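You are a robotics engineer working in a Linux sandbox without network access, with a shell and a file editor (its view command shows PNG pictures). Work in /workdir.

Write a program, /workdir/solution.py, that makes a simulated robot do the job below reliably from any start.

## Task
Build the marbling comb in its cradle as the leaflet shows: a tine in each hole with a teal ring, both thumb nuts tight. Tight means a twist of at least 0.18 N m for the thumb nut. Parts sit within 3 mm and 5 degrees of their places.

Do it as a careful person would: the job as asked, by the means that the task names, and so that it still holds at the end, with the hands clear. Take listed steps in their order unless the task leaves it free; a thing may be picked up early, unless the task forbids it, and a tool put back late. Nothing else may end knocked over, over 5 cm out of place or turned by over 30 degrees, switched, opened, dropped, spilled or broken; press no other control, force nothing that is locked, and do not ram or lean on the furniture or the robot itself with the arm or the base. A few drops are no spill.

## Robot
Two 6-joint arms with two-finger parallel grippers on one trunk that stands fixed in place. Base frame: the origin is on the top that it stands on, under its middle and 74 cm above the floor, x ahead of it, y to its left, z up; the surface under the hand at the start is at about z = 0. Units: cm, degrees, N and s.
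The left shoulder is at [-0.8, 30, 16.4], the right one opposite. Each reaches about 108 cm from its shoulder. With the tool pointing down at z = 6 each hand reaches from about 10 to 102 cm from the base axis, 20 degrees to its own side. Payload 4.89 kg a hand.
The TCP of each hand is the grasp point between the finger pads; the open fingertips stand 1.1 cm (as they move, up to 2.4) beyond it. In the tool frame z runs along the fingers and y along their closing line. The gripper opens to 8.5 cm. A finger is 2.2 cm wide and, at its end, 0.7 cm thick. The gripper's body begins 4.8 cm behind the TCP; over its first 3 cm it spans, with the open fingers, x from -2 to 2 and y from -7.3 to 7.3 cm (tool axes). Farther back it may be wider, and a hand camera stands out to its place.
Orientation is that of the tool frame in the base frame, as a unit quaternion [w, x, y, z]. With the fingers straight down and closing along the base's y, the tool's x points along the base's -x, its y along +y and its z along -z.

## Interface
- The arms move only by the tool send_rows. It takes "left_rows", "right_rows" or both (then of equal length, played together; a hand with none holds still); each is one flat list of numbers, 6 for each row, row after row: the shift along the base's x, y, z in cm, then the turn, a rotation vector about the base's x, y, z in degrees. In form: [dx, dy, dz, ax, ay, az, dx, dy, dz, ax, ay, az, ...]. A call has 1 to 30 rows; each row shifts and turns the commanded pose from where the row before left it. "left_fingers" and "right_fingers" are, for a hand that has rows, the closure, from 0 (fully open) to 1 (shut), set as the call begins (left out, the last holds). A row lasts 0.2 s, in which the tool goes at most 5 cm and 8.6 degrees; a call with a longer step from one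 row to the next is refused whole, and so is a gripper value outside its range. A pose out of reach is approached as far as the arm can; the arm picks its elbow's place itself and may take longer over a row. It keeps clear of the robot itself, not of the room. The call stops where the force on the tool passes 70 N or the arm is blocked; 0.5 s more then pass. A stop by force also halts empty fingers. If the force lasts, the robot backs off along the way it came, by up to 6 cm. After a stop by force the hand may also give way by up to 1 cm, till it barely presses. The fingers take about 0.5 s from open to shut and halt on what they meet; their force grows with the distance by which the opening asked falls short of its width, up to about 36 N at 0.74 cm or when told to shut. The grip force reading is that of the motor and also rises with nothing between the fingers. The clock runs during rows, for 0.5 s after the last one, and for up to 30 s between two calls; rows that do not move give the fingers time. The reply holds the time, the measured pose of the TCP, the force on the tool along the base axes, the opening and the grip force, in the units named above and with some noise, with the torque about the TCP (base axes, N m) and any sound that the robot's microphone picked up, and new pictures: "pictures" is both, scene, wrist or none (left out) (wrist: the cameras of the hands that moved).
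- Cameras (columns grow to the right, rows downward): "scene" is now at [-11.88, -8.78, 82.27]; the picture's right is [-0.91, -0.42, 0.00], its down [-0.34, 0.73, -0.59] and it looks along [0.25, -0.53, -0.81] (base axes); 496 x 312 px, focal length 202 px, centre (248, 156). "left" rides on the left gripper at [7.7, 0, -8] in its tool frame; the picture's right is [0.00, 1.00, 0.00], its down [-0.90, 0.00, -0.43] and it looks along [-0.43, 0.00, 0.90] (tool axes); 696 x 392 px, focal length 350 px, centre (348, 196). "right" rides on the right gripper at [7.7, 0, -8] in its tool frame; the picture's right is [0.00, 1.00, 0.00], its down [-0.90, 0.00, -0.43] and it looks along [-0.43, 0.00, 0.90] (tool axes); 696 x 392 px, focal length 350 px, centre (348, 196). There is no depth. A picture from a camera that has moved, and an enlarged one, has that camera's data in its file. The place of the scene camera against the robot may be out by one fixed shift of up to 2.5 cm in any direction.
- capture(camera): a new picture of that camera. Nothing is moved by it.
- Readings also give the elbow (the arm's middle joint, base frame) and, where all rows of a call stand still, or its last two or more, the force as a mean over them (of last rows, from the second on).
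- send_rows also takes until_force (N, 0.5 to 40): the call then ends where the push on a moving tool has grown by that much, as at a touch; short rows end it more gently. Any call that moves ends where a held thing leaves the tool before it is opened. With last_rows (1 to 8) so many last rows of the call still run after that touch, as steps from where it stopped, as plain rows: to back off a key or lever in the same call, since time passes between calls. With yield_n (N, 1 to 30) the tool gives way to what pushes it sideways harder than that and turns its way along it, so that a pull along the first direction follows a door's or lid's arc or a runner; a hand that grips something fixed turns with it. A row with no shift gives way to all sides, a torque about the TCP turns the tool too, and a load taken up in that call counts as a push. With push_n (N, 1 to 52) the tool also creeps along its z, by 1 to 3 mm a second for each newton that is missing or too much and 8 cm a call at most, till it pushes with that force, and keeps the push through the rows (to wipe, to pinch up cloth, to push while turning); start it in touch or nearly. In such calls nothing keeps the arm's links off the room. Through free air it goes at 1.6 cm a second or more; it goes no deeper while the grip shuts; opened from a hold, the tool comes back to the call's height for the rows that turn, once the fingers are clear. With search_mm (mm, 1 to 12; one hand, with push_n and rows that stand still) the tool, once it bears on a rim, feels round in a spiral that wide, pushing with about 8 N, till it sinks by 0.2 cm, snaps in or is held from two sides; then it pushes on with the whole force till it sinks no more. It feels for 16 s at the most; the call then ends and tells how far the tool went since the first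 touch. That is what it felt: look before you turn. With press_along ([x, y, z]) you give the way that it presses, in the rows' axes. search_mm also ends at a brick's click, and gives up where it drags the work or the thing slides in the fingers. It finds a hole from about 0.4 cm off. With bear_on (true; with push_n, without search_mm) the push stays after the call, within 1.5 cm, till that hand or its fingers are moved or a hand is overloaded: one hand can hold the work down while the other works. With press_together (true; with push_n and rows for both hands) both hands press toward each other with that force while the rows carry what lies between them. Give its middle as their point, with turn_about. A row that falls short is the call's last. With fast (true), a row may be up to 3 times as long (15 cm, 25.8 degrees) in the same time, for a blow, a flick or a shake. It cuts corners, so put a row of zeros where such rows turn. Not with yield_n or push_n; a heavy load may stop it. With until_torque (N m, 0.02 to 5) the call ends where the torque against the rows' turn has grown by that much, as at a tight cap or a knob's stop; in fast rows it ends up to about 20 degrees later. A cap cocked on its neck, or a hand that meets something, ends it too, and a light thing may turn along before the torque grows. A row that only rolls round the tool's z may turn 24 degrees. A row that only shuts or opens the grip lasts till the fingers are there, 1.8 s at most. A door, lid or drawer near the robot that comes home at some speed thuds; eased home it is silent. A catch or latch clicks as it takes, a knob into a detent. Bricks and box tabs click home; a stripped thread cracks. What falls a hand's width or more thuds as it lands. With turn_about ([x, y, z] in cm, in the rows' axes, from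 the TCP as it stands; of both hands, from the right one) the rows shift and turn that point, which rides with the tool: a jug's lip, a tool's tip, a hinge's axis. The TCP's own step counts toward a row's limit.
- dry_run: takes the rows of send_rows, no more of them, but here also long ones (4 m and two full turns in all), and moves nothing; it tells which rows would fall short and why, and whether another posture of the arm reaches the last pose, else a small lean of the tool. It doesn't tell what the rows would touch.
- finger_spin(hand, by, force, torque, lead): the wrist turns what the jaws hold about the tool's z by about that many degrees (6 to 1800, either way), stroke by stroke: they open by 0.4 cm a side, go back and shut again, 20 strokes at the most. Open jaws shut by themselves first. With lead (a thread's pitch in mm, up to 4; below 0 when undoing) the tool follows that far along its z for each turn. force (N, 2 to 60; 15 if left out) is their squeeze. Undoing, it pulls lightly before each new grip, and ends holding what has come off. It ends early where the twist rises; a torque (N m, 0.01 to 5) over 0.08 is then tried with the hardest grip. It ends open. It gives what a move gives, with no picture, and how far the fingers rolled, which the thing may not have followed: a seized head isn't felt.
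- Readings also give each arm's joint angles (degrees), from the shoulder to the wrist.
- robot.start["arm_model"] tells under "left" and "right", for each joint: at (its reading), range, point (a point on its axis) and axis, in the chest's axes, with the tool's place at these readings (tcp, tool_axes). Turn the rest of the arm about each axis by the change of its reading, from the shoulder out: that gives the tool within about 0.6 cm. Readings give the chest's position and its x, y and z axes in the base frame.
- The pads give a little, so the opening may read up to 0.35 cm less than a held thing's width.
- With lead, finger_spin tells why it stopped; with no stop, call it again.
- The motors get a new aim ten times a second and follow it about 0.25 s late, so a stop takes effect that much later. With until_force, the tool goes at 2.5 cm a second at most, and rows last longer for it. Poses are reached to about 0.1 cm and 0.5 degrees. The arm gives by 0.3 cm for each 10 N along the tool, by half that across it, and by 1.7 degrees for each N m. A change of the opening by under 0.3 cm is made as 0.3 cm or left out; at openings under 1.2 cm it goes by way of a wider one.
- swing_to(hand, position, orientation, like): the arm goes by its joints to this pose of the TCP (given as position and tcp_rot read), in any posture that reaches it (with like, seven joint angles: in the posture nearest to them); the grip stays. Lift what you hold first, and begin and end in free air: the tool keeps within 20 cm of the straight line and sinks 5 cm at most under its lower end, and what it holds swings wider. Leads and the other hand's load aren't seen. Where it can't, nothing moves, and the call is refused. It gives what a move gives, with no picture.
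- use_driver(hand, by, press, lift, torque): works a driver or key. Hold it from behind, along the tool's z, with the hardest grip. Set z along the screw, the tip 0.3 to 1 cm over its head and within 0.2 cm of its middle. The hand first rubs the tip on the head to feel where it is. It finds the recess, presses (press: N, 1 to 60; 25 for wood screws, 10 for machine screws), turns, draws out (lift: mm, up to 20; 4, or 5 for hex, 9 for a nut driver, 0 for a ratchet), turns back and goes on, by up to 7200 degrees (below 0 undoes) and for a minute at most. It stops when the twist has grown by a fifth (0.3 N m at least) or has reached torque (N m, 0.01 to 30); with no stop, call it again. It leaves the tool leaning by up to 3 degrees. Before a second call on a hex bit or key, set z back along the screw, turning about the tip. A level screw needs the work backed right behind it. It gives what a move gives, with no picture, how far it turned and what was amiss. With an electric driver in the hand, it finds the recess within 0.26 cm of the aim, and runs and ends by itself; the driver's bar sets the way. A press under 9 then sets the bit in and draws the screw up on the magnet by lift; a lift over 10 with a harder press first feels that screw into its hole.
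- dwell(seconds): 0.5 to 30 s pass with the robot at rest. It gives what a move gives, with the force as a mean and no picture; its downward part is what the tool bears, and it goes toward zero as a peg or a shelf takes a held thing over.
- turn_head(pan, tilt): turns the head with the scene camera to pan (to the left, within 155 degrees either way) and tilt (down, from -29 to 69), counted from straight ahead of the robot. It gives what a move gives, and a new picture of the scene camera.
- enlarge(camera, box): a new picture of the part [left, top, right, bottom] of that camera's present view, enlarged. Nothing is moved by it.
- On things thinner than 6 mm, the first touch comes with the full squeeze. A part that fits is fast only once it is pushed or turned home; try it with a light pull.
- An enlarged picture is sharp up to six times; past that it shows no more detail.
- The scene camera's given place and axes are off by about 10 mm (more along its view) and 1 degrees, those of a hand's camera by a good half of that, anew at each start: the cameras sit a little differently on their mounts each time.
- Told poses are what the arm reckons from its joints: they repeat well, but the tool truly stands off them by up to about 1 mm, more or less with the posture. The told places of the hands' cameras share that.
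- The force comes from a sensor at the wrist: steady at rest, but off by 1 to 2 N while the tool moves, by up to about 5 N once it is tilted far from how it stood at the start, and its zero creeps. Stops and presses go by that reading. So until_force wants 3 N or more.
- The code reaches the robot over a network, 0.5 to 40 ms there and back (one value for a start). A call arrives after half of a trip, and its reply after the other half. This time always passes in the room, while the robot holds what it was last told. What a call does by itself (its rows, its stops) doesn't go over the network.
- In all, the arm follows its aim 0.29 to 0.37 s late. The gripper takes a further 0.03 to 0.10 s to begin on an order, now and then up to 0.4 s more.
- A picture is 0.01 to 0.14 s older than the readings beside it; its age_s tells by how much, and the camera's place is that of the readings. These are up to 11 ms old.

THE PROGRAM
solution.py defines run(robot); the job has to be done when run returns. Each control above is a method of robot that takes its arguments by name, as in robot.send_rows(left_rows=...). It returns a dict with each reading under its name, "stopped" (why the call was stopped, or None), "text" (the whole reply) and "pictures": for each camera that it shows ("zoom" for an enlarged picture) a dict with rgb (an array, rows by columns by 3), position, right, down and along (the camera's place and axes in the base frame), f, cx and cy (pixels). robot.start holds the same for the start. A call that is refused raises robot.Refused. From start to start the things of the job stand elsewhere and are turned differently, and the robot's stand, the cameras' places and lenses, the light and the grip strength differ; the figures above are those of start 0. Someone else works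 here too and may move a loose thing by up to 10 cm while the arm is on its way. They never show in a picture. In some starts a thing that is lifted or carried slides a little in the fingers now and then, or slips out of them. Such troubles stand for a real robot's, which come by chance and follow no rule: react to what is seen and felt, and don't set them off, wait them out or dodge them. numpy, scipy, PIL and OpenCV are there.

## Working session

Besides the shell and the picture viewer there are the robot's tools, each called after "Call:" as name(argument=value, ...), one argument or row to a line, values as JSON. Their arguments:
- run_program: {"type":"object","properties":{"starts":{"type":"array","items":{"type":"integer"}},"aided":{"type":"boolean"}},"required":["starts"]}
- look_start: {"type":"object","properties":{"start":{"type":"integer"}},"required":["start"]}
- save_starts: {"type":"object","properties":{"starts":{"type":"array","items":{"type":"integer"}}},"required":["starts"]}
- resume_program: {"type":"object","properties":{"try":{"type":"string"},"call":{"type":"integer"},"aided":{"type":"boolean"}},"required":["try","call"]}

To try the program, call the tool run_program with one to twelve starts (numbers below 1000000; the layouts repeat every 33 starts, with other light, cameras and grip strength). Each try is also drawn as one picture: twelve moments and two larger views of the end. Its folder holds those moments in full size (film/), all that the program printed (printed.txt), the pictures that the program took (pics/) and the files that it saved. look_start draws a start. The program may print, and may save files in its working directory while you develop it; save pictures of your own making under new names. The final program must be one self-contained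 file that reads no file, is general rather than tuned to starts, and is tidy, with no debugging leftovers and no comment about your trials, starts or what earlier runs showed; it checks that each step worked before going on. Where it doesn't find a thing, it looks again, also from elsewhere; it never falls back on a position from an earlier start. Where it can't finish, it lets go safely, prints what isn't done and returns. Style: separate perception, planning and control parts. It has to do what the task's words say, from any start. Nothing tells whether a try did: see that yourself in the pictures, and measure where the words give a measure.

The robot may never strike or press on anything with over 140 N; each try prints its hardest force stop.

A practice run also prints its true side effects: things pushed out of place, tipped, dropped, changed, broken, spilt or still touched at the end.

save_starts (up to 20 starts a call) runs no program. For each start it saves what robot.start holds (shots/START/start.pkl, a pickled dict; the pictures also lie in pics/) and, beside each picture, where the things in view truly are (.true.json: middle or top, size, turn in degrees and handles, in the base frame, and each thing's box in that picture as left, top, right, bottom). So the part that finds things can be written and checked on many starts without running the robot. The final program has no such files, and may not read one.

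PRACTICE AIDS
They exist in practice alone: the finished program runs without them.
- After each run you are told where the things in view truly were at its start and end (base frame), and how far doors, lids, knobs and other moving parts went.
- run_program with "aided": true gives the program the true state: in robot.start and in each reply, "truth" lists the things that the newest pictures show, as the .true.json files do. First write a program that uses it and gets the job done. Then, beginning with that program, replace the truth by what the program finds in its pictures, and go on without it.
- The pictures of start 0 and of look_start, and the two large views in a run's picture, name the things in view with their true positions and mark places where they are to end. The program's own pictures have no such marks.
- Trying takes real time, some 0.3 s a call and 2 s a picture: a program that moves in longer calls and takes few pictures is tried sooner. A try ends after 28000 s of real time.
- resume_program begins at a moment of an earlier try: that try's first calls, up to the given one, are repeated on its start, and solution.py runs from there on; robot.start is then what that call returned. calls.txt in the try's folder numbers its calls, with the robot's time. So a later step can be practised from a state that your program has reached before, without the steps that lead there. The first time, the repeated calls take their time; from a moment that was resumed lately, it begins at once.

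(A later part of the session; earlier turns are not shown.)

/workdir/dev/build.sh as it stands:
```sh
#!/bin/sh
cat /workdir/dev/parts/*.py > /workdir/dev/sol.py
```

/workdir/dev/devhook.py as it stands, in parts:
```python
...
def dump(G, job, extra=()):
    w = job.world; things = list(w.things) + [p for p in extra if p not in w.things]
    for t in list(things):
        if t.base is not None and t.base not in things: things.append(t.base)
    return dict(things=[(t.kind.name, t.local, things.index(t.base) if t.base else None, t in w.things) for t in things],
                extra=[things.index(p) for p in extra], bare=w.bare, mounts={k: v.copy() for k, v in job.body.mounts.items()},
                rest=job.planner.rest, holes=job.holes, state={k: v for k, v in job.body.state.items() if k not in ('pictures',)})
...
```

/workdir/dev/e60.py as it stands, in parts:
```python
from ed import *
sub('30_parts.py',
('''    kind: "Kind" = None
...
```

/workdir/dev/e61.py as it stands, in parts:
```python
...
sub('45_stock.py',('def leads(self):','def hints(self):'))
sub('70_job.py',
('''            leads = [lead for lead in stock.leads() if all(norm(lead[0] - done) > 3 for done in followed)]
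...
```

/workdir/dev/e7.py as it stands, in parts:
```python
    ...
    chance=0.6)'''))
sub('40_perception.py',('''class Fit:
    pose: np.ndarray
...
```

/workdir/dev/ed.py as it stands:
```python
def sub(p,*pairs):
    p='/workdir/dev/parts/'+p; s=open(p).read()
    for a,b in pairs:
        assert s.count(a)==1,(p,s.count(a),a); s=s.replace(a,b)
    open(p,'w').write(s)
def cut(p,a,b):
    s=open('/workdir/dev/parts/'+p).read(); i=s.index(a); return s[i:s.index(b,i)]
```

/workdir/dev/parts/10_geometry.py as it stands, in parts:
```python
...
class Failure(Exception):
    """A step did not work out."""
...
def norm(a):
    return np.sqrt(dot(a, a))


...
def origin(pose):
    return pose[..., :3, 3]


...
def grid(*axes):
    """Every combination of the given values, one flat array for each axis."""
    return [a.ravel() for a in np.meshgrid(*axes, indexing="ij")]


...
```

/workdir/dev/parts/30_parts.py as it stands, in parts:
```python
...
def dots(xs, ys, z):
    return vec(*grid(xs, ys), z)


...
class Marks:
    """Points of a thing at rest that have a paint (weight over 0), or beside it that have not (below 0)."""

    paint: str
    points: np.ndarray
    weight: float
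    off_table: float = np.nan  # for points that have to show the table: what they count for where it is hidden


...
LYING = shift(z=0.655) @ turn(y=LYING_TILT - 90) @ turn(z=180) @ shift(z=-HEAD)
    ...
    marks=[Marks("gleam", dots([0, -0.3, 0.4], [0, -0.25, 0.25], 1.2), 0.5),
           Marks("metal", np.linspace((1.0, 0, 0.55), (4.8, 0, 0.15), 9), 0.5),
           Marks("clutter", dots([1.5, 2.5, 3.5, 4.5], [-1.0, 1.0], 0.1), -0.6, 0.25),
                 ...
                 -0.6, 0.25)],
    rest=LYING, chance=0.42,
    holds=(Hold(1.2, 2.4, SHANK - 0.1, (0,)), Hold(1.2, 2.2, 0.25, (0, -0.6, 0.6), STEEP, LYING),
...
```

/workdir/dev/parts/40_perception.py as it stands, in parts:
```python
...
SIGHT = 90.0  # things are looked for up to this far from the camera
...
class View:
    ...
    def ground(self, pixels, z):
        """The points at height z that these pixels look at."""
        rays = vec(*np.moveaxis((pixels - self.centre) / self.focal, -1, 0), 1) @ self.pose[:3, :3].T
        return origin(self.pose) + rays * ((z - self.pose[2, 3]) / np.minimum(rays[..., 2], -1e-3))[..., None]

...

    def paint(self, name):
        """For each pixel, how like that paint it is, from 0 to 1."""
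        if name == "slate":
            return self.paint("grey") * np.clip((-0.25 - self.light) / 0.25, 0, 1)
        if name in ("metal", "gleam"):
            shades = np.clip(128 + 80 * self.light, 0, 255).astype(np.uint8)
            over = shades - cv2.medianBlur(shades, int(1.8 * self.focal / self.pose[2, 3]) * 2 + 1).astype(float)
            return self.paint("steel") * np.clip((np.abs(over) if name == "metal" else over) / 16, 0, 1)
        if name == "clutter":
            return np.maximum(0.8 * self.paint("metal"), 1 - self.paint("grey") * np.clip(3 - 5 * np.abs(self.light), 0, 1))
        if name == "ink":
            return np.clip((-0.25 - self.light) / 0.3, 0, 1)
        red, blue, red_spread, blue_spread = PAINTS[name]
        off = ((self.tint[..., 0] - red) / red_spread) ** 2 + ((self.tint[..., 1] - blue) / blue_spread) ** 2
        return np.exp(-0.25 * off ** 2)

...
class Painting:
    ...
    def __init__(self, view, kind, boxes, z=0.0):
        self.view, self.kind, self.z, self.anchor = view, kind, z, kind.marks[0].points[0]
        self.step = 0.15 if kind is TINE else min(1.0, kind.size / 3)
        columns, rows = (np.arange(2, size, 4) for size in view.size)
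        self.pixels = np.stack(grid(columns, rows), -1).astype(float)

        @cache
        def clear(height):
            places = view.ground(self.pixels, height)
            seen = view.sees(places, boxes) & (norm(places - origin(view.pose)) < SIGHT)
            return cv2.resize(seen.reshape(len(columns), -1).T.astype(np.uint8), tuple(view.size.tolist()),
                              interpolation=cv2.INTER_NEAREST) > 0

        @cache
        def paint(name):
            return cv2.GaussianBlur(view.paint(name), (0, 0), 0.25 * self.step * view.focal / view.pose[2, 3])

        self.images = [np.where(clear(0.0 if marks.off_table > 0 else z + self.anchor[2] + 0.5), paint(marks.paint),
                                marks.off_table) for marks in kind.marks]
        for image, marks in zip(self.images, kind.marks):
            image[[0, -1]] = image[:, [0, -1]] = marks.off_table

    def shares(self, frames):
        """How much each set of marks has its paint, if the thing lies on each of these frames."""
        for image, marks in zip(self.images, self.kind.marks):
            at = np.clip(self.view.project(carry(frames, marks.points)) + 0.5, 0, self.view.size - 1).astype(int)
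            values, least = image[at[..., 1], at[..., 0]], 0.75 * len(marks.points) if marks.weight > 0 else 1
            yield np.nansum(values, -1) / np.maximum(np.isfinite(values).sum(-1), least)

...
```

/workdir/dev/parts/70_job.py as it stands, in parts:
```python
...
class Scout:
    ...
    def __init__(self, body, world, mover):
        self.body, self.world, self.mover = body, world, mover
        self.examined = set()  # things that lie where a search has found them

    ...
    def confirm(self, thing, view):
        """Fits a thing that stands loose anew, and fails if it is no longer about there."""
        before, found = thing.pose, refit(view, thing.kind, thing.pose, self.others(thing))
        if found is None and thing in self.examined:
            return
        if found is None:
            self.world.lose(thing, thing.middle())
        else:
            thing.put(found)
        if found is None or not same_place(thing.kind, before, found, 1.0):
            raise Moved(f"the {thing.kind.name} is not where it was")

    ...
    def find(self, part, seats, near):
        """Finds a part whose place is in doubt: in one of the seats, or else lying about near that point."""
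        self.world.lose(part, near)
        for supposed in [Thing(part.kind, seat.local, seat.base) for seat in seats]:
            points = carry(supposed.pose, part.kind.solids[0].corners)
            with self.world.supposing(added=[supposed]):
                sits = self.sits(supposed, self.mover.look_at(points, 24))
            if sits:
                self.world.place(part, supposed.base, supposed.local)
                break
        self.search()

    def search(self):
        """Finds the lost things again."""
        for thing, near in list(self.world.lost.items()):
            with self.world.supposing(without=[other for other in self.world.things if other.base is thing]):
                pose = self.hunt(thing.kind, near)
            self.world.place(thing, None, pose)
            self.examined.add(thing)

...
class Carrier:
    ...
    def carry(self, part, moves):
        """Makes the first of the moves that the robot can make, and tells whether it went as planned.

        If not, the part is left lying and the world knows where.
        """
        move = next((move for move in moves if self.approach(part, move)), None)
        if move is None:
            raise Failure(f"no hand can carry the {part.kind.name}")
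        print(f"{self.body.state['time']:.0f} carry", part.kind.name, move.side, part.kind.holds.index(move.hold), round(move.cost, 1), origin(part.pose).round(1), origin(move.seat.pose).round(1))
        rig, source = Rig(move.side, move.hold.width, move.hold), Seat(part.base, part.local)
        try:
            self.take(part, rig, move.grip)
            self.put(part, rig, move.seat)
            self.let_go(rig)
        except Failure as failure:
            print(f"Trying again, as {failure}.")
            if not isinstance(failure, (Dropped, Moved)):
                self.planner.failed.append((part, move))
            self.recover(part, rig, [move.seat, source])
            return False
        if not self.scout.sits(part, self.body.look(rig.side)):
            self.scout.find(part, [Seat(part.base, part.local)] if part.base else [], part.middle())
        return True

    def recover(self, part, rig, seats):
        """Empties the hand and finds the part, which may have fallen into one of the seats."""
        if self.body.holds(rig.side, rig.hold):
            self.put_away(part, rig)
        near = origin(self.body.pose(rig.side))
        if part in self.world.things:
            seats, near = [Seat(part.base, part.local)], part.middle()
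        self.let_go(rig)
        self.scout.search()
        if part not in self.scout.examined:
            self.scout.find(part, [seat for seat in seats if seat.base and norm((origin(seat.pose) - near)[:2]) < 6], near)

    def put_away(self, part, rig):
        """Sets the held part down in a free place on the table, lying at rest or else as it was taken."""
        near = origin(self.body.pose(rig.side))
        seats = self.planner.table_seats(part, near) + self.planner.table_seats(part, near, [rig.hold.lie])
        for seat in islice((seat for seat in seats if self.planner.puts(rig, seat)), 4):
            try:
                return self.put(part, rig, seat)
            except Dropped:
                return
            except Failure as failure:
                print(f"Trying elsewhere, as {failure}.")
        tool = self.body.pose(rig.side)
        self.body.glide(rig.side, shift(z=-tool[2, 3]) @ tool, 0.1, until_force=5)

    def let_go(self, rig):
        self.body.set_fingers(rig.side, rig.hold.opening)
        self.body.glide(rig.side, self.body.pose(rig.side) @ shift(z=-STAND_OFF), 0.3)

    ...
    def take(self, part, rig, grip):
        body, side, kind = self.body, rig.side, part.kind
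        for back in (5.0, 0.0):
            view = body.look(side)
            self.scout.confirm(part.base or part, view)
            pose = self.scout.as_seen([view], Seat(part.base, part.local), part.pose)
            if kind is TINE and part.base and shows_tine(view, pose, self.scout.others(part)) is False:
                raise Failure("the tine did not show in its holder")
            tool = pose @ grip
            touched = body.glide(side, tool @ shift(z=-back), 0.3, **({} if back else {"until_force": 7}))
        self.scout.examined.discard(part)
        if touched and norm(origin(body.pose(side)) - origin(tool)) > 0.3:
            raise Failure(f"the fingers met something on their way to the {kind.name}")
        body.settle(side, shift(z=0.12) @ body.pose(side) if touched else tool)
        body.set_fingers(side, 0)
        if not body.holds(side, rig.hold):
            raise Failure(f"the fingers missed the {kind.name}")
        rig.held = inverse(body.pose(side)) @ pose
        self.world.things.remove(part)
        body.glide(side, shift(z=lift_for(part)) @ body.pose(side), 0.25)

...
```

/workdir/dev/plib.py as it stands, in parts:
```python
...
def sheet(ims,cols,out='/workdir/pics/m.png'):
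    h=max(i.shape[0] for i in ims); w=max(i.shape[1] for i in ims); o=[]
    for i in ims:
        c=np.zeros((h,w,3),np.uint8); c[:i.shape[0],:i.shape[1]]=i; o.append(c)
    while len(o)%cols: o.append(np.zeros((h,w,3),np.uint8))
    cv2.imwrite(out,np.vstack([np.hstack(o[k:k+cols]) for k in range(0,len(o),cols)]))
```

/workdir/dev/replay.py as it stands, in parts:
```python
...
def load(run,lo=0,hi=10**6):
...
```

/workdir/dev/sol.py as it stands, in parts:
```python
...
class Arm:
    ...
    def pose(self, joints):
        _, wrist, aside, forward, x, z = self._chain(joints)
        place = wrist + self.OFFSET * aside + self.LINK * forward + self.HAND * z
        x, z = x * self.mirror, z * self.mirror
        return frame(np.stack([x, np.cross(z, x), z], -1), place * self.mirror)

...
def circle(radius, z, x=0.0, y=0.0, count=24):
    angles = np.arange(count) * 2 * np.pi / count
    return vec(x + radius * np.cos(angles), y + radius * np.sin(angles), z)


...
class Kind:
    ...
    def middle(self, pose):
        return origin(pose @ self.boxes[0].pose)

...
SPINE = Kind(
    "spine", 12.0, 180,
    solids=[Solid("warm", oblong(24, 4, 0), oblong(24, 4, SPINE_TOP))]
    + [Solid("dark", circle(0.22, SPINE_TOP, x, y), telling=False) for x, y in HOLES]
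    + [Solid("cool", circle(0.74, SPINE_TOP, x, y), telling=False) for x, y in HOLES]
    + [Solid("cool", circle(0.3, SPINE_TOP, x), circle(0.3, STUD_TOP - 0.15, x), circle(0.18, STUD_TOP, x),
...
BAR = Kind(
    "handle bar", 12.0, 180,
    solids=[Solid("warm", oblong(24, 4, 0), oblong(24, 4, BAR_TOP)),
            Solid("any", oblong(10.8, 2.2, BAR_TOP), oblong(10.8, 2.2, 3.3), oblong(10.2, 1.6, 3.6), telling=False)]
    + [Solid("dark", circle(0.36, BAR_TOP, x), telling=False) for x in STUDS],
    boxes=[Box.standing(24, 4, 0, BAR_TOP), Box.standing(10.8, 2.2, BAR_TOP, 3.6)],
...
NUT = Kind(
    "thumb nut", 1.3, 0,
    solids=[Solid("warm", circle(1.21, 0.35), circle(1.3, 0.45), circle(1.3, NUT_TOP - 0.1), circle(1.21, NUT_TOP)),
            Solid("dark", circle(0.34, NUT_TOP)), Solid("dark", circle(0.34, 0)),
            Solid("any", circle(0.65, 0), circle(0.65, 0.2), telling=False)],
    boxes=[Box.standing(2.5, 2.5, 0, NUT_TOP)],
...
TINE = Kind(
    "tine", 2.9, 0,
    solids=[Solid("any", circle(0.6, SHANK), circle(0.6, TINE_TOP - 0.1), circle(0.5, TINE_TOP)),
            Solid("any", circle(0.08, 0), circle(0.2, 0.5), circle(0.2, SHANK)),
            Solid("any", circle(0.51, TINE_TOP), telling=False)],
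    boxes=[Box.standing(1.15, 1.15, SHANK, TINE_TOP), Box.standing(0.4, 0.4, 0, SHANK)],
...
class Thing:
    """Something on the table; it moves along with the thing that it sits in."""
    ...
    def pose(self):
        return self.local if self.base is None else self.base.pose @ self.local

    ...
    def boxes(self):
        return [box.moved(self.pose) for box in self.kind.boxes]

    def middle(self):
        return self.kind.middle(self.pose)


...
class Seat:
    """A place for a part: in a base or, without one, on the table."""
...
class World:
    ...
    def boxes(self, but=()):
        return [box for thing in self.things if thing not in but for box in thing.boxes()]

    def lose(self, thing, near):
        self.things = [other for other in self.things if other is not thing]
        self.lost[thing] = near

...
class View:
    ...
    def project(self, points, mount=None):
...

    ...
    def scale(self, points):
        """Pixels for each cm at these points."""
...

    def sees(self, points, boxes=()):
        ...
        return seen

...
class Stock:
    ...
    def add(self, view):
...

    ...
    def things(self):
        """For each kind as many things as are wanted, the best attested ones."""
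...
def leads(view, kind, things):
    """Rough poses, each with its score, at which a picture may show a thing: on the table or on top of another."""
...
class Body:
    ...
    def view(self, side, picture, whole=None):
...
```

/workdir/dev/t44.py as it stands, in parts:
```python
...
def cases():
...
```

```bash
cd /workdir/dev && cat > e62.py <<'EOF'
from ed import *
sub('70_job.py',
("self.examined = set()  # things that lie where a search has found them","self.examined = None  # the thing that a search has just found"),
("thing in self.examined:","thing is self.examined:"),
("self.examined.add(thing)","self.examined = thing"),
('''        """Finds a part whose place is in doubt: in one of the seats, or else lying about near that point."""
        self.world.lose(part, near)
        for supposed in [Thing(part.kind, seat.local, seat.base) for seat in seats]:
''','''        """Finds a part whose place is in doubt: near that point, in one of the seats or else lying about."""
        self.world.lose(part, near)
        for supposed in [Thing(part.kind, seat.local, seat.base) for seat in seats
                         if seat.base and norm((origin(seat.pose) - near)[:2]) < 6]:
'''),
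("[Seat(part.base, part.local)] if part.base else [], part.middle())","[Seat(part.base, part.local)], part.middle())"),
(cut('70_job.py','''        near = origin(self.body.pose(rig.side))
        if part in self.world.things:''','    def put_away'),'''        near = origin(self.body.pose(rig.side))
        self.let_go(rig)
        if part in self.world.things:
            self.scout.search()
            seats, near = [Seat(part.base, part.local)], part.middle()
        self.scout.find(part, seats, near)

'''),
('''        self.scout.examined.discard(part)
        if touched and norm(origin(body.pose(side)) - origin(tool)) > 0.3:
            raise Failure(f"the fingers met something on their way to the {kind.name}")
''','''            if touched and norm(origin(body.pose(side)) - origin(tool)) > 0.3:
                raise Failure(f"the fingers met something on their way to the {kind.name}")
        self.scout.examined = None
'''),
("        self.world.things.remove(part)\n","        self.world.lose(part, part.middle())\n"))
EOF
python3 e62.py && sh build.sh && cat > t45.py <<'EOF'
# leads and locate on the photographed drops
from t44 import *
import time
K={k.name:k for k in (TINE,NUT,BAR,SPINE)}
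sol.print=lambda *a:None
want=sys.argv[1]
for run,name,near,views,new,T,job in cases():
    if name!=want or not new: continue
    kind=K[name]; things=job.world.things; c=np.array(new[0]['centre']); out=[]; t0=time.time()
    allc=[np.array(t['centre']) for t in T]
    for v in views:
        L=leads(v,kind,things)
        cen=lambda p:(carry(p,[(0,0,2.9)])[0] if kind is TINE else kind.middle(p))
        good=[s for p,s in L if norm(cen(p)-c)<2.2]; bad=sorted([s for p,s in L if min(norm(cen(p)-x) for x in allc)>2.2])[::-1]
        vis=v.sees(c[None],job.world.boxes())[0]
        out.append(f"{'V' if vis else '-'}{norm(origin(v.pose)-c):.0f} {max(good,default=0):.2f}|{' '.join('%.2f'%b for b in bad[:3])}")
    print(run[-3:],views[0].n,c.round(1),new[0].get('tilt'),'  ;  '.join(out),f'{(time.time()-t0)/len(views):.1f}s',flush=True)
EOF
(python3 t45.py tine > /tmp/a.txt 2>&1 &) ; python3 t45.py 'thumb nut'; python3 t45.py 'handle bar'; python3 t45.py spine; sleep 20; cat /tmp/a.txt
```

```text
100 255 [ 14.2 -36.7   0.7] 0 V31 0.87|0.64  ;  -39 0.00|  ;  V31 0.82| 0.7s
109 136 [ 34.9 -39.1   1.4] 130 V37 0.87|  ;  V40 0.87|  ;  V34 0.75| 0.8s
109 280 [ 24.9 -24.7   0.7] 0 V35 0.86|  ;  V32 0.87|  ;  V30 0.85| 0.6s
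115 52 [ 31.6 -46.1   1.2] 90 V39 0.00|  ;  V37 0.53|  ;  V30 0.00| 0.8s
116 133 [ 32.5 -75.6   3.5] 0 V34 0.85|  ;  V34 0.00|  ;  V26 0.85| 0.7s
116 272 [ 40.4 -36.7   0.7] 0 V42 0.77|  ;  V37 0.79|  ;  -33 0.00| 0.6s
118 49 [ 33.8 -44.1   0.7] 0 V33 0.78|  ;  V35 0.48|  ;  V33 0.86| 0.8s
118 253 [ 40.1 -34.1   0.7] 180 V28 0.83|  ;  V31 0.82|  ;  V36 0.80| 0.7s
100 286 [ 38.2 -50.2   1.8] 0 V36 0.73|0.53 0.46  ;  V34 0.76|0.57 0.46  ;  V34 0.00|0.58 0.47 0.43 0.6s
109 304 [ 28.5 -42.1   1.7] 111 V33 0.53|0.56 0.51 0.47  ;  V31 0.70|0.67 0.65 0.58  ;  V33 0.89|0.78 0.77 0.74 0.5s
115 76 [ 38.1 -44.9   1.8] 0 V33 0.70|0.45 0.44 0.44  ;  V32 0.76|0.57 0.53 0.51  ;  V29 0.61|0.50 0.47 0.44 0.6s
115 107 [ 28.2 -29.5   2. ] 119 V29 0.83|0.83 0.75 0.67  ;  V32 0.00|0.51 0.49 0.42  ;  V34 0.75|0.56 0.53 0.50 0.6s
100 59 [ 32.7 -40.1   0.4] 85 V32 0.85|0.63 0.49 0.47  ;  V32 0.83|0.74 0.68 0.67  ;  -35 0.00|0.52 0.51 0.51 2.3s
100 85 [ 31.5 -31.9   0.4] 85 V32 0.87|0.61 0.60 0.60  ;  V33 0.86|0.76 0.70 0.65  ;  V34 0.89|0.54 0.53 0.50 2.2s
100 111 [ 30.5 -33.1   1.1] 100 V32 0.67|0.63 0.52 0.47  ;  V33 0.66|0.72 0.70 0.57  ;  V34 0.67|0.56 0.56 0.49 2.1s
100 177 [ 30.6 -35.    1.4] 75 V29 0.00|0.74 0.70 0.70  ;  V31 0.00|0.53 0.53 0.52  ;  -33 0.00|0.60 0.53 0.52 2.0s
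100 202 [ 30.6 -19.6   0.4] 85 V34 0.00|0.52 0.51 0.50  ;  V32 0.81|0.60 0.54 0.48  ;  V30 0.84|0.66 0.58 0.57 2.0s
100 228 [ 28.4 -38.8   0.4] 85 V31 0.84|0.64 0.64 0.63  ;  V31 0.81|0.54 0.49 0.49  ;  -34 0.00|0.62 0.57 0.57 1.8s
109 48 [ 23.8 -75.6   0.4] 85 -42 0.00|0.53 0.52 0.51  ;  -42 0.00|0.63 0.61 0.57  ;  V45 0.82|0.60 0.60 0.52 2.0s
109 74 [ 25.2 -55.    1. ] 72 V33 0.44|0.68 0.55 0.54  ;  V41 0.64|0.79 0.65 0.65  ;  V34 0.49|0.53 0.47 0.40 2.0s
109 104 [ 23.9 -58.2   0.4] 85 V35 0.71|0.75 0.57 0.53  ;  V45 0.62|0.77 0.68 0.61  ;  V37 0.75|0.59 0.57 0.55 2.0s
```

```bash
sleep 100; cat /tmp/a.txt; cd /workdir/dev; python3 t44.py | cut -c1-200
```

```text
100 59 [ 32.7 -40.1   0.4] 85 V32 0.85|0.63 0.49 0.47  ;  V32 0.83|0.74 0.68 0.67  ;  -35 0.00|0.52 0.51 0.51 2.3s
100 85 [ 31.5 -31.9   0.4] 85 V32 0.87|0.61 0.60 0.60  ;  V33 0.86|0.76 0.70 0.65  ;  V34 0.89|0.54 0.53 0.50 2.2s
100 111 [ 30.5 -33.1   1.1] 100 V32 0.67|0.63 0.52 0.47  ;  V33 0.66|0.72 0.70 0.57  ;  V34 0.67|0.56 0.56 0.49 2.1s
100 177 [ 30.6 -35.    1.4] 75 V29 0.00|0.74 0.70 0.70  ;  V31 0.00|0.53 0.53 0.52  ;  -33 0.00|0.60 0.53 0.52 2.0s
100 202 [ 30.6 -19.6   0.4] 85 V34 0.00|0.52 0.51 0.50  ;  V32 0.81|0.60 0.54 0.48  ;  V30 0.84|0.66 0.58 0.57 2.0s
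100 228 [ 28.4 -38.8   0.4] 85 V31 0.84|0.64 0.64 0.63  ;  V31 0.81|0.54 0.49 0.49  ;  -34 0.00|0.62 0.57 0.57 1.8s
109 48 [ 23.8 -75.6   0.4] 85 -42 0.00|0.53 0.52 0.51  ;  -42 0.00|0.63 0.61 0.57  ;  V45 0.82|0.60 0.60 0.52 2.0s
109 74 [ 25.2 -55.    1. ] 72 V33 0.44|0.68 0.55 0.54  ;  V41 0.64|0.79 0.65 0.65  ;  V34 0.49|0.53 0.47 0.40 2.0s
109 104 [ 23.9 -58.2   0.4] 85 V35 0.71|0.75 0.57 0.53  ;  V45 0.62|0.77 0.68 0.61  ;  V37 0.75|0.59 0.57 0.55 2.0s
109 196 [ 17.9 -21.8   0.4] 85 V33 0.81|0.68 0.67 0.64  ;  V32 0.73|0.56 0.53 0.50  ;  V30 0.79|0.67 0.65 0.60 1.8s
109 226 [ 22.9 -21.2   0.4] 85 V32 0.78|0.66 0.65 0.57  ;  V34 0.69|0.63 0.58 0.57  ;  -39 0.00|0.55 0.41 1.8s
109 253 [ 27.3 -45.4   0.8] 95 V28 0.82|0.65 0.59 0.56  ;  -34 0.00|0.71 0.71 0.69  ;  V32 0.77|0.73 0.52 0.50 1.7s
111 57 [ 27.4 -76.4   0.4] 85 -48 0.00|0.67 0.63 0.60  ;  -37 0.00|0.67 0.65 0.62  ;  V40 0.92|0.61 0.58 0.52 1.9s
111 83 [ 37.1 -27.8   0.4] 85 V33 0.74|0.70 0.58 0.55  ;  V31 0.78|0.73 0.71 0.65  ;  V34 0.84|0.61 0.52 0.50 1.9s
111 106 [ 15.1 -57.8   0.4] 85 V46 0.57|0.61 0.60 0.60  ;  V41 0.84|0.63 0.55 0.52  ;  V37 0.85|0.63 0.58 0.55 1.9s
116 53 [ 13.5 -77.    0.4] 85 -44 0.00|0.62 0.55 0.54  ;  -32 0.00|0.70 0.64 0.61  ;  V39 0.77|0.66 0.55 0.52 2.1s
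116 79 [ 35.  -50.7   0.4] 85 V35 0.82|0.62 0.55 0.53  ;  V34 0.90|0.64 0.55 0.50  ;  V38 0.81|0.62 0.60 0.53 2.1s
116 106 [ 23.6 -69.2   0.4] 85 -40 0.00|0.66 0.63 0.50  ;  -28 0.00|0.69 0.67 0.65  ;  V36 0.64|0.65 0.55 0.48 2.0s
116 192 [  8.9 -14.1   0.4] 85 V45 0.81|0.66 0.64 0.63  ;  V41 0.84|0.66 0.66 0.65  ;  -33 0.00|0.72 0.68 0.66 1.8s
116 218 [ 18.7 -23.8   0.4] 85 V33 0.73|0.63 0.62 0.61  ;  V35 0.68|0.68 0.67 0.67  ;  -40 0.00|0.62 0.48 0.46 1.9s
116 245 [ 35.  -43.7   0.4] 85 V28 0.79|0.67 0.66 0.65  ;  -36 0.00|0.65 0.61 0.61  ;  V33 0.84|0.62 0.54 0.53 1.9s
118 176 [ 14.8 -27.8   0.4] 85 V35 0.75|0.74 0.70 0.69  ;  V38 0.84|0.60 0.50 0.46  ;  -32 0.00|0.66 0.61 0.60 2.1s
118 203 [ 34.3 -49.1   0.4] 85 V32 0.90|0.74 0.73 0.64  ;  V40 0.62|0.65 0.64 0.61  ;  V33 0.86|0.48 0.47 0.44 2.1s
118 229 [ 35.6 -66.6   0.4] 85 V35 0.77|0.63 0.60 0.60  ;  V46 0.67|0.64 0.62 0.60  ;  V41 0.84|0.75 0.75 0.71 2.0s
100 59 tine [ 35.  -31.2   5.2] [([32.7, -40.1, 0.4], 85, 43.0, 9.2)]
100 85 tine [ 34.7 -30.4   5. ] [([31.5, -31.9, 0.4], 85, 52.0, 3.5)]
100 111 tine [ 34.9 -31.1   5.2] [([30.5, -33.1, 1.1], 100, -4.0, 4.8), ([30.8, -32.8, 0.4], 85, -139.0, 4.5), ([31.8, -41.3, 0.4], 85, -143.0, 10.7)]
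100 177 tine [ 22.6 -37.8  16. ] [([30.6, -35.0, 1.4], 75, -154.0, 8.5), ([27.8, -28.8, 0.4], 85, 58.0, 10.4)]
100 202 tine [ 27.4 -24.6  15.9] [([30.6, -19.6, 0.4], 85, -105.0, 6.0)]
100 228 tine [ 21.4 -39.2  16. ] [([28.4, -38.8, 0.4], 85, 19.0, 7.0)]
100 255 thumb nut [ 20.4 -45.9  15.8] [([14.2, -36.7, 0.7], 0, 130.0, 11.0)]
100 286 handle bar [ 26.5 -37.8  19.8] [([38.2, -50.2, 1.8], 0, 88.0, 17.1)]
109 48 tine [ 31.9 -56.4  14. ] [([23.8, -75.6, 0.4], 85, 5.0, 20.8)]
109 74 tine [ 32.9 -43.9   6.8] [([25.2, -55.0, 1.0], 72, 141.0, 13.5)]
109 104 tine [ 32.7 -42.3   6. ] [([23.9, -58.2, 0.4], 85, -149.0, 18.2)]
109 136 thumb nut [ 46.9 -28.8  20.4] [([34.9, -39.1, 1.4], 130, 35.0, 15.9)]
109 196 tine [ 21.6 -30.5  19.4] [([17.9, -21.8, 0.4], 85, 173.0, 9.4)]
109 226 tine [ 21.8 -41.1  16.3] [([22.9, -21.2, 0.4], 85, -153.0, 19.9)]
109 253 tine [ 19.9 -45.2  16.1] [([27.3, -45.4, 0.8], 95, -104.0, 7.4)]
109 280 thumb nut [ 20.4 -30.5  14.3] [([24.9, -24.7, 0.7], 0, -3.0, 7.4), ([34.0, -39.1, 0.7], 180, 24.0, 16.1)]
109 304 handle bar [ 26.4 -38.2  19.8] [([28.5, -42.1, 1.7], 111, 110.0, 4.5)]
111 57 tine [ 32.8 -54.   14.4] [([27.4, -76.4, 0.4], 85, 85.0, 23.0)]
111 83 tine [ 36.  -26.9   5. ] [([37.1, -27.8, 0.4], 85, -7.0, 1.4)]
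111 106 tine [ 31.6 -47.3  13.7] [([15.1, -57.8, 0.4], 85, 175.0, 19.5)]
111 130 thumb nut [ 32.2 -36.    5.1] []
111 157 handle bar [ 38. -30.   6.] []
111 184 spine [ 28.4 -18.1   7.9] []
115 52 thumb nut [ 31.8 -33.1   6. ] [([31.6, -46.1, 1.2], 90, 54.0, 13.0)]
115 76 handle bar [ 38.5 -42.2   9.9] [([38.1, -44.9, 1.8], 0, -62.0, 2.7)]
115 107 spine [ 25.8 -32.2  15.9] [([28.2, -29.5, 2.0], 119, 28.0, 3.6)]
116 53 tine [ 30.  -55.4  10.9] [([13.5, -77.0, 0.4], 85, -33.0, 27.2)]
116 79 tine [ 33.3 -48.9   5.6] [([35.0, -50.7, 0.4], 85, 8.0, 2.4)]
116 106 tine [ 29.8 -50.4  13.2] [([23.6, -69.2, 0.4], 85, -35.0, 19.8)]
116 133 thumb nut [ 39.  -62.9  10.2] [([32.5, -75.6, 3.5], 0, -110.0, 14.2)]
116 192 tine [ 19.4 -36.7  17.6] [([8.9, -14.1, 0.4], 85, -142.0, 24.9)]
116 218 tine [ 20.2 -44.1  16.6] [([18.7, -23.8, 0.4], 85, -131.0, 20.4)]
116 245 tine [ 21.6 -45.4  16. ] [([35.0, -43.7, 0.4], 85, -64.0, 13.5)]
116 272 thumb nut [ 20.5 -30.6  14.2] [([40.4, -36.7, 0.7], 0, 173.0, 20.8)]
118 49 thumb nut [ 32.2 -38.9   5.6] [([33.8, -44.1, 0.7], 0, 55.0, 5.4)]
118 176 tine [ 21.4 -37.7  19.9] [([14.8, -27.8, 0.4], 85, -40.0, 11.9)]
118 203 tine [ 21.3 -40.4  16.5] [([34.3, -49.1, 0.4], 85, -160.0, 15.6)]
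118 229 tine [ 21.8 -52.8  16. ] [([35.6, -66.6, 0.4], 85, 88.0, 19.5)]
118 253 thumb nut [ 32.2 -44.4  16.2] [([40.1, -34.1, 0.7], 180, 29.0, 13.0)]
```

View /workdir/pics/m.png

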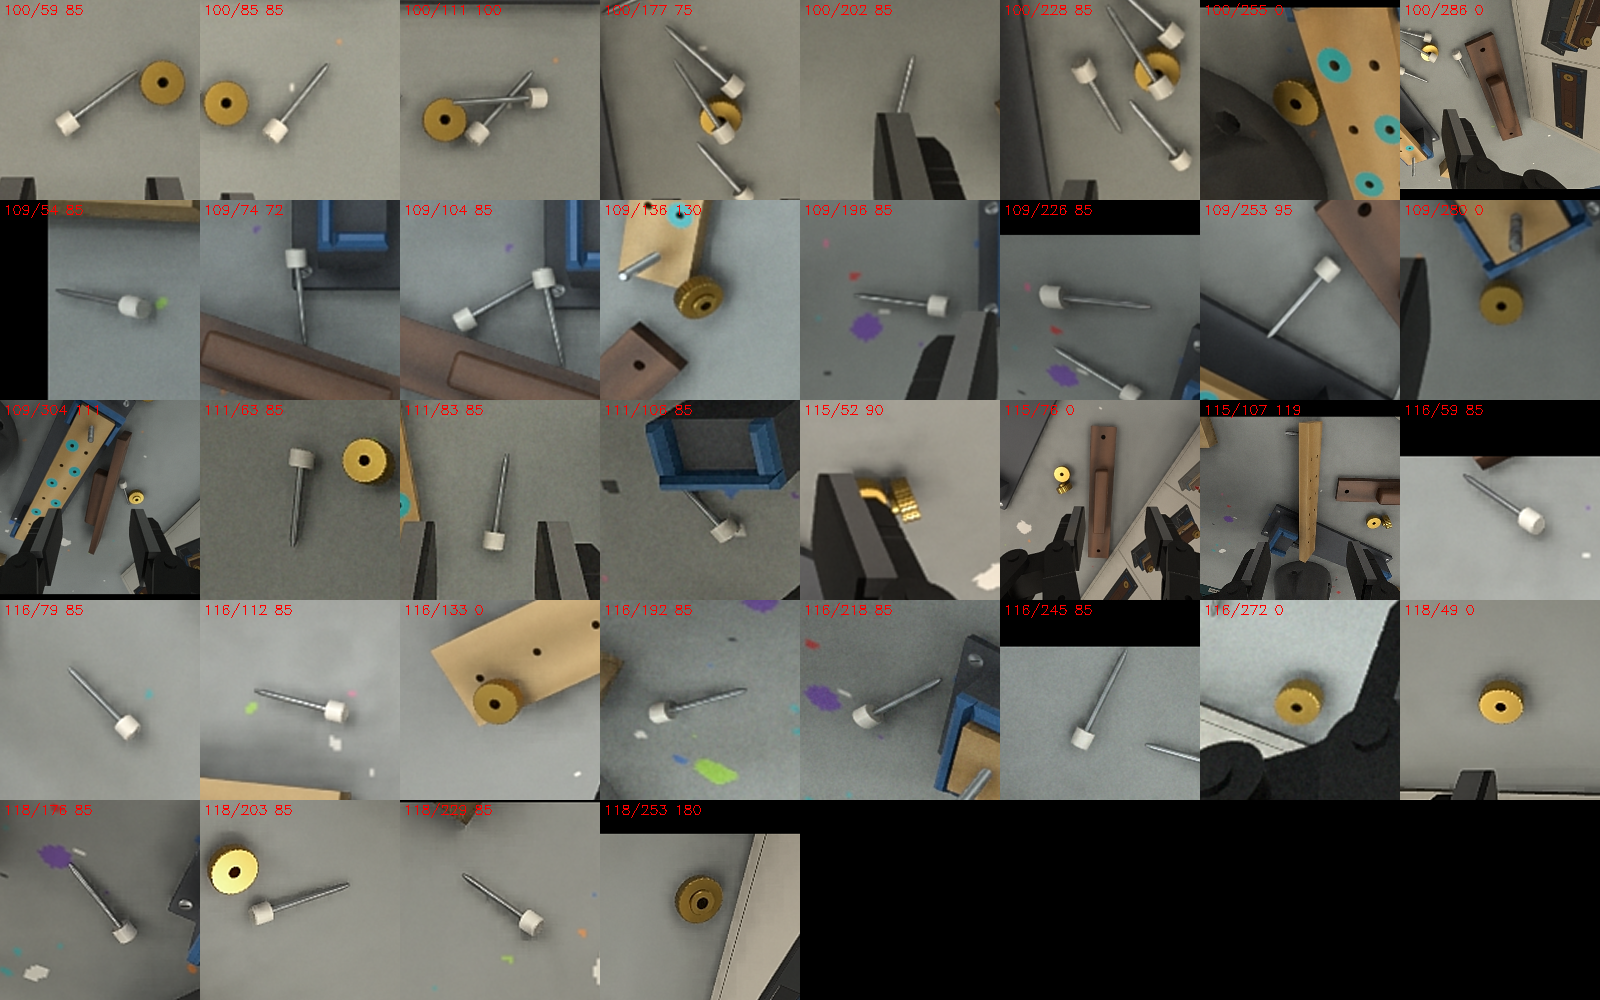

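```bash
cd /workdir/dev && cat > t46.py <<'EOF'
# crops of the best false tine leads
from t44 import *
sol.print=lambda *a:None
ims=[]
for k,(run,name,near,views,new,T,job) in enumerate(cases()):
    if name!='tine' or not new or k%2!=int(sys.argv[1]): continue
    things=job.world.things; allc=[np.array(t['centre']) for t in T]
    for v in views:
        L=sorted([(s,p) for p,s in leads(v,TINE,things) if min(norm(carry(p,[(0,0,2.9)])[0]-x) for x in allc)>2.2],key=lambda x:-x[0])
        for s,p in L[:2]:
            if s<.6: continue
            c=carry(p,[(0,0,2.9)])[0]; q=v.project(c); sc=v.scale(c)*14; M=np.array([[160/sc,0,80-q[0]*160/sc],[0,160/sc,80-q[1]*160/sc]])
            im=cv2.warpAffine(v.rgb[...,::-1],M,(160,160),flags=cv2.INTER_CUBIC)
            a,b=(v.project(carry(p,[(0,0,0),(0,0,5.3)]))@M[:,:2].T+M[:,2]).round().astype(int).tolist()
            cv2.circle(im,a,2,(0,255,0),-1); cv2.circle(im,b,9,(0,255,0),1)
            cv2.putText(im,f'{s:.2f} z{p[2,3]:.1f} d{norm(c-origin(v.pose)):.0f}',(3,14),0,.45,(0,0,255)); ims.append((s,im))
pickle.dump(ims,open(f'/tmp/f{sys.argv[1]}.pkl','wb'))
EOF
python3 t46.py 0 & python3 t46.py 1; wait; python3 - <<'EOF'
from plib import *
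import pickle
ims=sorted(pickle.load(open('/tmp/f0.pkl','rb'))+pickle.load(open('/tmp/f1.pkl','rb')),key=lambda x:-x[0]); print(len(ims)); sheet([i for _,i in ims[:60]],10)
EOF
```

```text
94
```

View /workdir/pics/m.png

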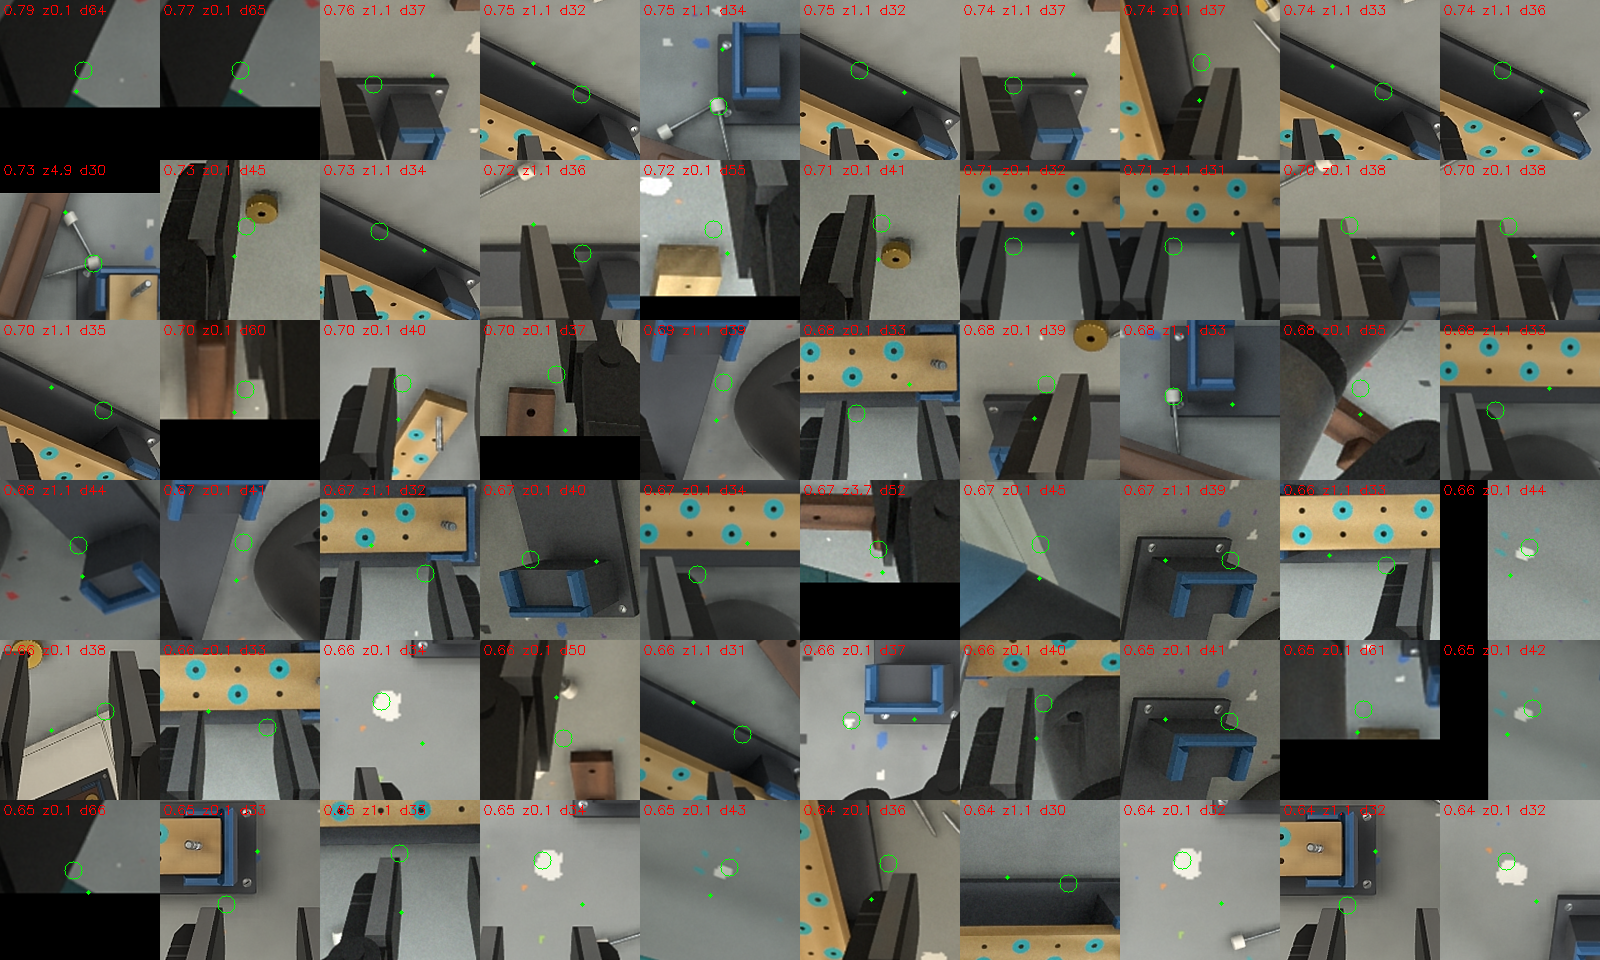

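```bash
cd /workdir/dev && cp -r parts parts_bak_037 && cat > e63.py <<'EOF'
from ed import *
sub('40_perception.py',
(cut('40_perception.py','        if name in ("metal", "gleam"):','        if name == "ink"'),'''        if name == "gleam":
            return self.paint("steel") * np.clip(self.stands_out(cv2.MORPH_TOPHAT, 2.0) / 0.14 - 0.3, 0, 1)
        if name == "wire":
            thin = self.stands_out(cv2.MORPH_TOPHAT, 0.7) + self.stands_out(cv2.MORPH_BLACKHAT, 0.7)
            return self.paint("steel") * np.clip(thin / 0.14 - 0.4, 0, 1)
'''),
('''    def paint(self, name):''','''    def stands_out(self, operation, width):
        """How much lighter, or darker, than their surroundings the spots and lines under that width are."""
        size = int(width * self.focal / self.pose[2, 3] / 2) * 2 + 1
        return cv2.morphologyEx(self.light, operation, cv2.getStructuringElement(cv2.MORPH_ELLIPSE, (size, size)))

    def paint(self, name):'''),
(cut('40_perception.py','''        @cache
        def clear(height)''','    def shares('),'''        places = view.ground(self.pixels, z + self.anchor[2] + 0.5)
        seen = view.sees(places, boxes) & (norm(places - origin(view.pose)) < SIGHT)
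        seen = cv2.resize(seen.reshape(len(columns), -1).T.astype(np.uint8), tuple(view.size.tolist()),
                          interpolation=cv2.INTER_NEAREST) > 0
        seen[[0, -1]] = seen[:, [0, -1]] = False
        blur = 0.25 * self.step * view.focal / view.pose[2, 3]
        paints = {name: np.where(seen, cv2.GaussianBlur(view.paint(name), (0, 0), blur), np.nan)
                  for name in {marks.paint for marks in kind.marks}}
        self.images = [paints[marks.paint] for marks in kind.marks]

'''),
('''grid(columns, rows), -1).astype(float)

''','''grid(columns, rows), -1).astype(float)
'''))
sub('30_parts.py',
('''    off_table: float = np.nan  # for points that have to show the table: what they count for where it is hidden
''',''),
(cut('30_parts.py','           Marks("metal", np.linspace','    rest=LYING'),'''           Marks("wire", np.linspace((1.0, 0, 0.55), (4.8, 0, 0.15), 9), 0.5),
           Marks("wire", np.concatenate([dots([1.5, 2.5, 3.5, 4.5], [-0.8, 0.8], 0.2), [(6.0, 0, 0.1), (6.7, 0, 0.1)]]), -0.5),
           Marks("gleam", circle(1.25, 0.6, count=10)[1:], -0.5)],
'''))
EOF
python3 e63.py && sh build.sh && sed -i 's/if name!=want or not new: continue/k=globals().get("k",-1)+1\n    if name!=want or not new or (len(sys.argv)>2 and k%2!=int(sys.argv[2])): continue/' t45.py && (python3 t45.py tine 0 > /tmp/a.txt & python3 t45.py tine 1 > /tmp/b.txt; wait; sort /tmp/a.txt /tmp/b.txt)
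```

```text
100 111 [ 30.5 -33.1   1.1] 100 V32 0.92|0.78 0.66  ;  V33 0.77|0.85 0.79 0.62  ;  V34 0.94|0.89 0.78 0.51 1.5s
100 177 [ 30.6 -35.    1.4] 75 V29 0.00|0.85 0.84 0.83  ;  V31 0.00|0.74 0.73 0.67  ;  -33 0.00|0.54 0.51 0.49 1.4s
100 202 [ 30.6 -19.6   0.4] 85 V34 0.00|0.72 0.65 0.64  ;  V32 0.94|0.82 0.74 0.41  ;  V30 0.92|0.79 0.77 0.44 1.4s
100 228 [ 28.4 -38.8   0.4] 85 V31 0.00|0.85 0.83 0.58  ;  V31 0.86|0.70 0.63 0.48  ;  -34 0.55|0.58 0.55 0.54 1.4s
100 59 [ 32.7 -40.1   0.4] 85 V32 0.98|0.79 0.59 0.41  ;  V32 0.97|0.82 0.77 0.57  ;  -35 0.00|0.89 0.81 0.49 1.6s
100 85 [ 31.5 -31.9   0.4] 85 V32 0.97|0.78 0.67 0.43  ;  V33 0.88|0.78 0.77 0.63  ;  V34 0.94|0.91 0.82 0.43 1.5s
109 104 [ 23.9 -58.2   0.4] 85 V35 0.82|0.65 0.54 0.49  ;  V45 0.69|0.91 0.86 0.66  ;  V37 0.75|0.73 0.66 0.42 1.5s
109 196 [ 17.9 -21.8   0.4] 85 V33 0.87|0.64 0.59 0.56  ;  V32 0.95|0.62 0.61 0.56  ;  V30 0.92|0.83 0.75 0.73 1.4s
109 226 [ 22.9 -21.2   0.4] 85 V32 0.99|0.83 0.83 0.81  ;  V34 0.86|0.59 0.58 0.54  ;  -39 0.00|0.72 0.68 0.47 1.4s
109 253 [ 27.3 -45.4   0.8] 95 V28 0.93|0.89 0.85 0.84  ;  -34 0.00|0.55 0.55 0.53  ;  V32 0.98|0.76 0.63 0.62 1.4s
109 48 [ 23.8 -75.6   0.4] 85 -42 0.00|0.85 0.83 0.62  ;  -42 0.00|0.86 0.80 0.76  ;  V45 0.74|0.76 0.67 0.65 1.5s
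109 74 [ 25.2 -55.    1. ] 72 V33 0.82|0.79 0.64 0.52  ;  V41 0.63|0.91 0.84 0.67  ;  V34 0.60|0.65 0.58 0.48 1.5s
111 106 [ 15.1 -57.8   0.4] 85 V46 0.00|0.93 0.83 0.76  ;  V41 0.97|0.85 0.72 0.55  ;  V37 0.97|0.82 0.69 0.43 1.4s
111 57 [ 27.4 -76.4   0.4] 85 -48 0.00|0.87 0.81 0.70  ;  -37 0.00|0.85 0.76 0.64  ;  V40 0.96|0.82 0.81 0.51 1.4s
111 83 [ 37.1 -27.8   0.4] 85 V33 0.92|0.85 0.83 0.77  ;  V31 0.96|0.90 0.85 0.81  ;  V34 0.97|0.74 0.72 0.66 1.5s
116 106 [ 23.6 -69.2   0.4] 85 -40 0.00|0.58 0.45 0.41  ;  -28 0.00|0.75 0.71 0.65  ;  V36 0.93|0.60 0.59 0.47 1.4s
116 192 [  8.9 -14.1   0.4] 85 V45 0.74|0.87 0.84 0.83  ;  V41 0.98|0.66 0.60 0.57  ;  -33 0.00|0.81 0.81 0.68 1.5s
116 218 [ 18.7 -23.8   0.4] 85 V33 0.94|0.84 0.81 0.81  ;  V35 0.77|0.78 0.74 0.71  ;  -40 0.00|0.73 0.66 0.65 1.4s
116 245 [ 35.  -43.7   0.4] 85 V28 0.99|0.89 0.84 0.83  ;  -36 0.00|0.72 0.69 0.65  ;  V33 0.99|0.78 0.75 0.59 1.3s
116 53 [ 13.5 -77.    0.4] 85 -44 0.00|0.52 0.43 0.43  ;  -32 0.00|0.81 0.73 0.68  ;  V39 0.92|0.77 0.76 0.64 1.4s
116 79 [ 35.  -50.7   0.4] 85 V35 0.96|0.88 0.82 0.49  ;  V34 0.98|0.52 0.45  ;  V38 0.92|0.92 0.81 0.56 1.4s
118 176 [ 14.8 -27.8   0.4] 85 V35 0.87|0.96 0.94 0.89  ;  V38 0.98|0.78 0.78 0.77  ;  -32 0.00|0.75 0.74 0.67 1.5s
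118 203 [ 34.3 -49.1   0.4] 85 V32 0.92|0.90 0.84 0.82  ;  V40 0.65|0.62 0.62 0.54  ;  V33 0.96|0.80 0.77 0.75 1.4s
118 229 [ 35.6 -66.6   0.4] 85 V35 0.97|0.80 0.72 0.71  ;  V46 0.80|0.67 0.66 0.64  ;  V41 0.91|0.89 0.85 0.82 1.4s
```

```bash
cd /workdir/dev && cat > t46.sh <<'EOF'
python3 t46.py 0 & python3 t46.py 1; wait; python3 - <<'EOG'
from plib import *
import pickle
ims=sorted(pickle.load(open('/tmp/f0.pkl','rb'))+pickle.load(open('/tmp/f1.pkl','rb')),key=lambda x:-x[0]); print(len(ims)); sheet([i for _,i in ims[::max(1,len(ims)//50)][:50]],10)
EOG
EOF
sh t46.sh
```

```text
123
```

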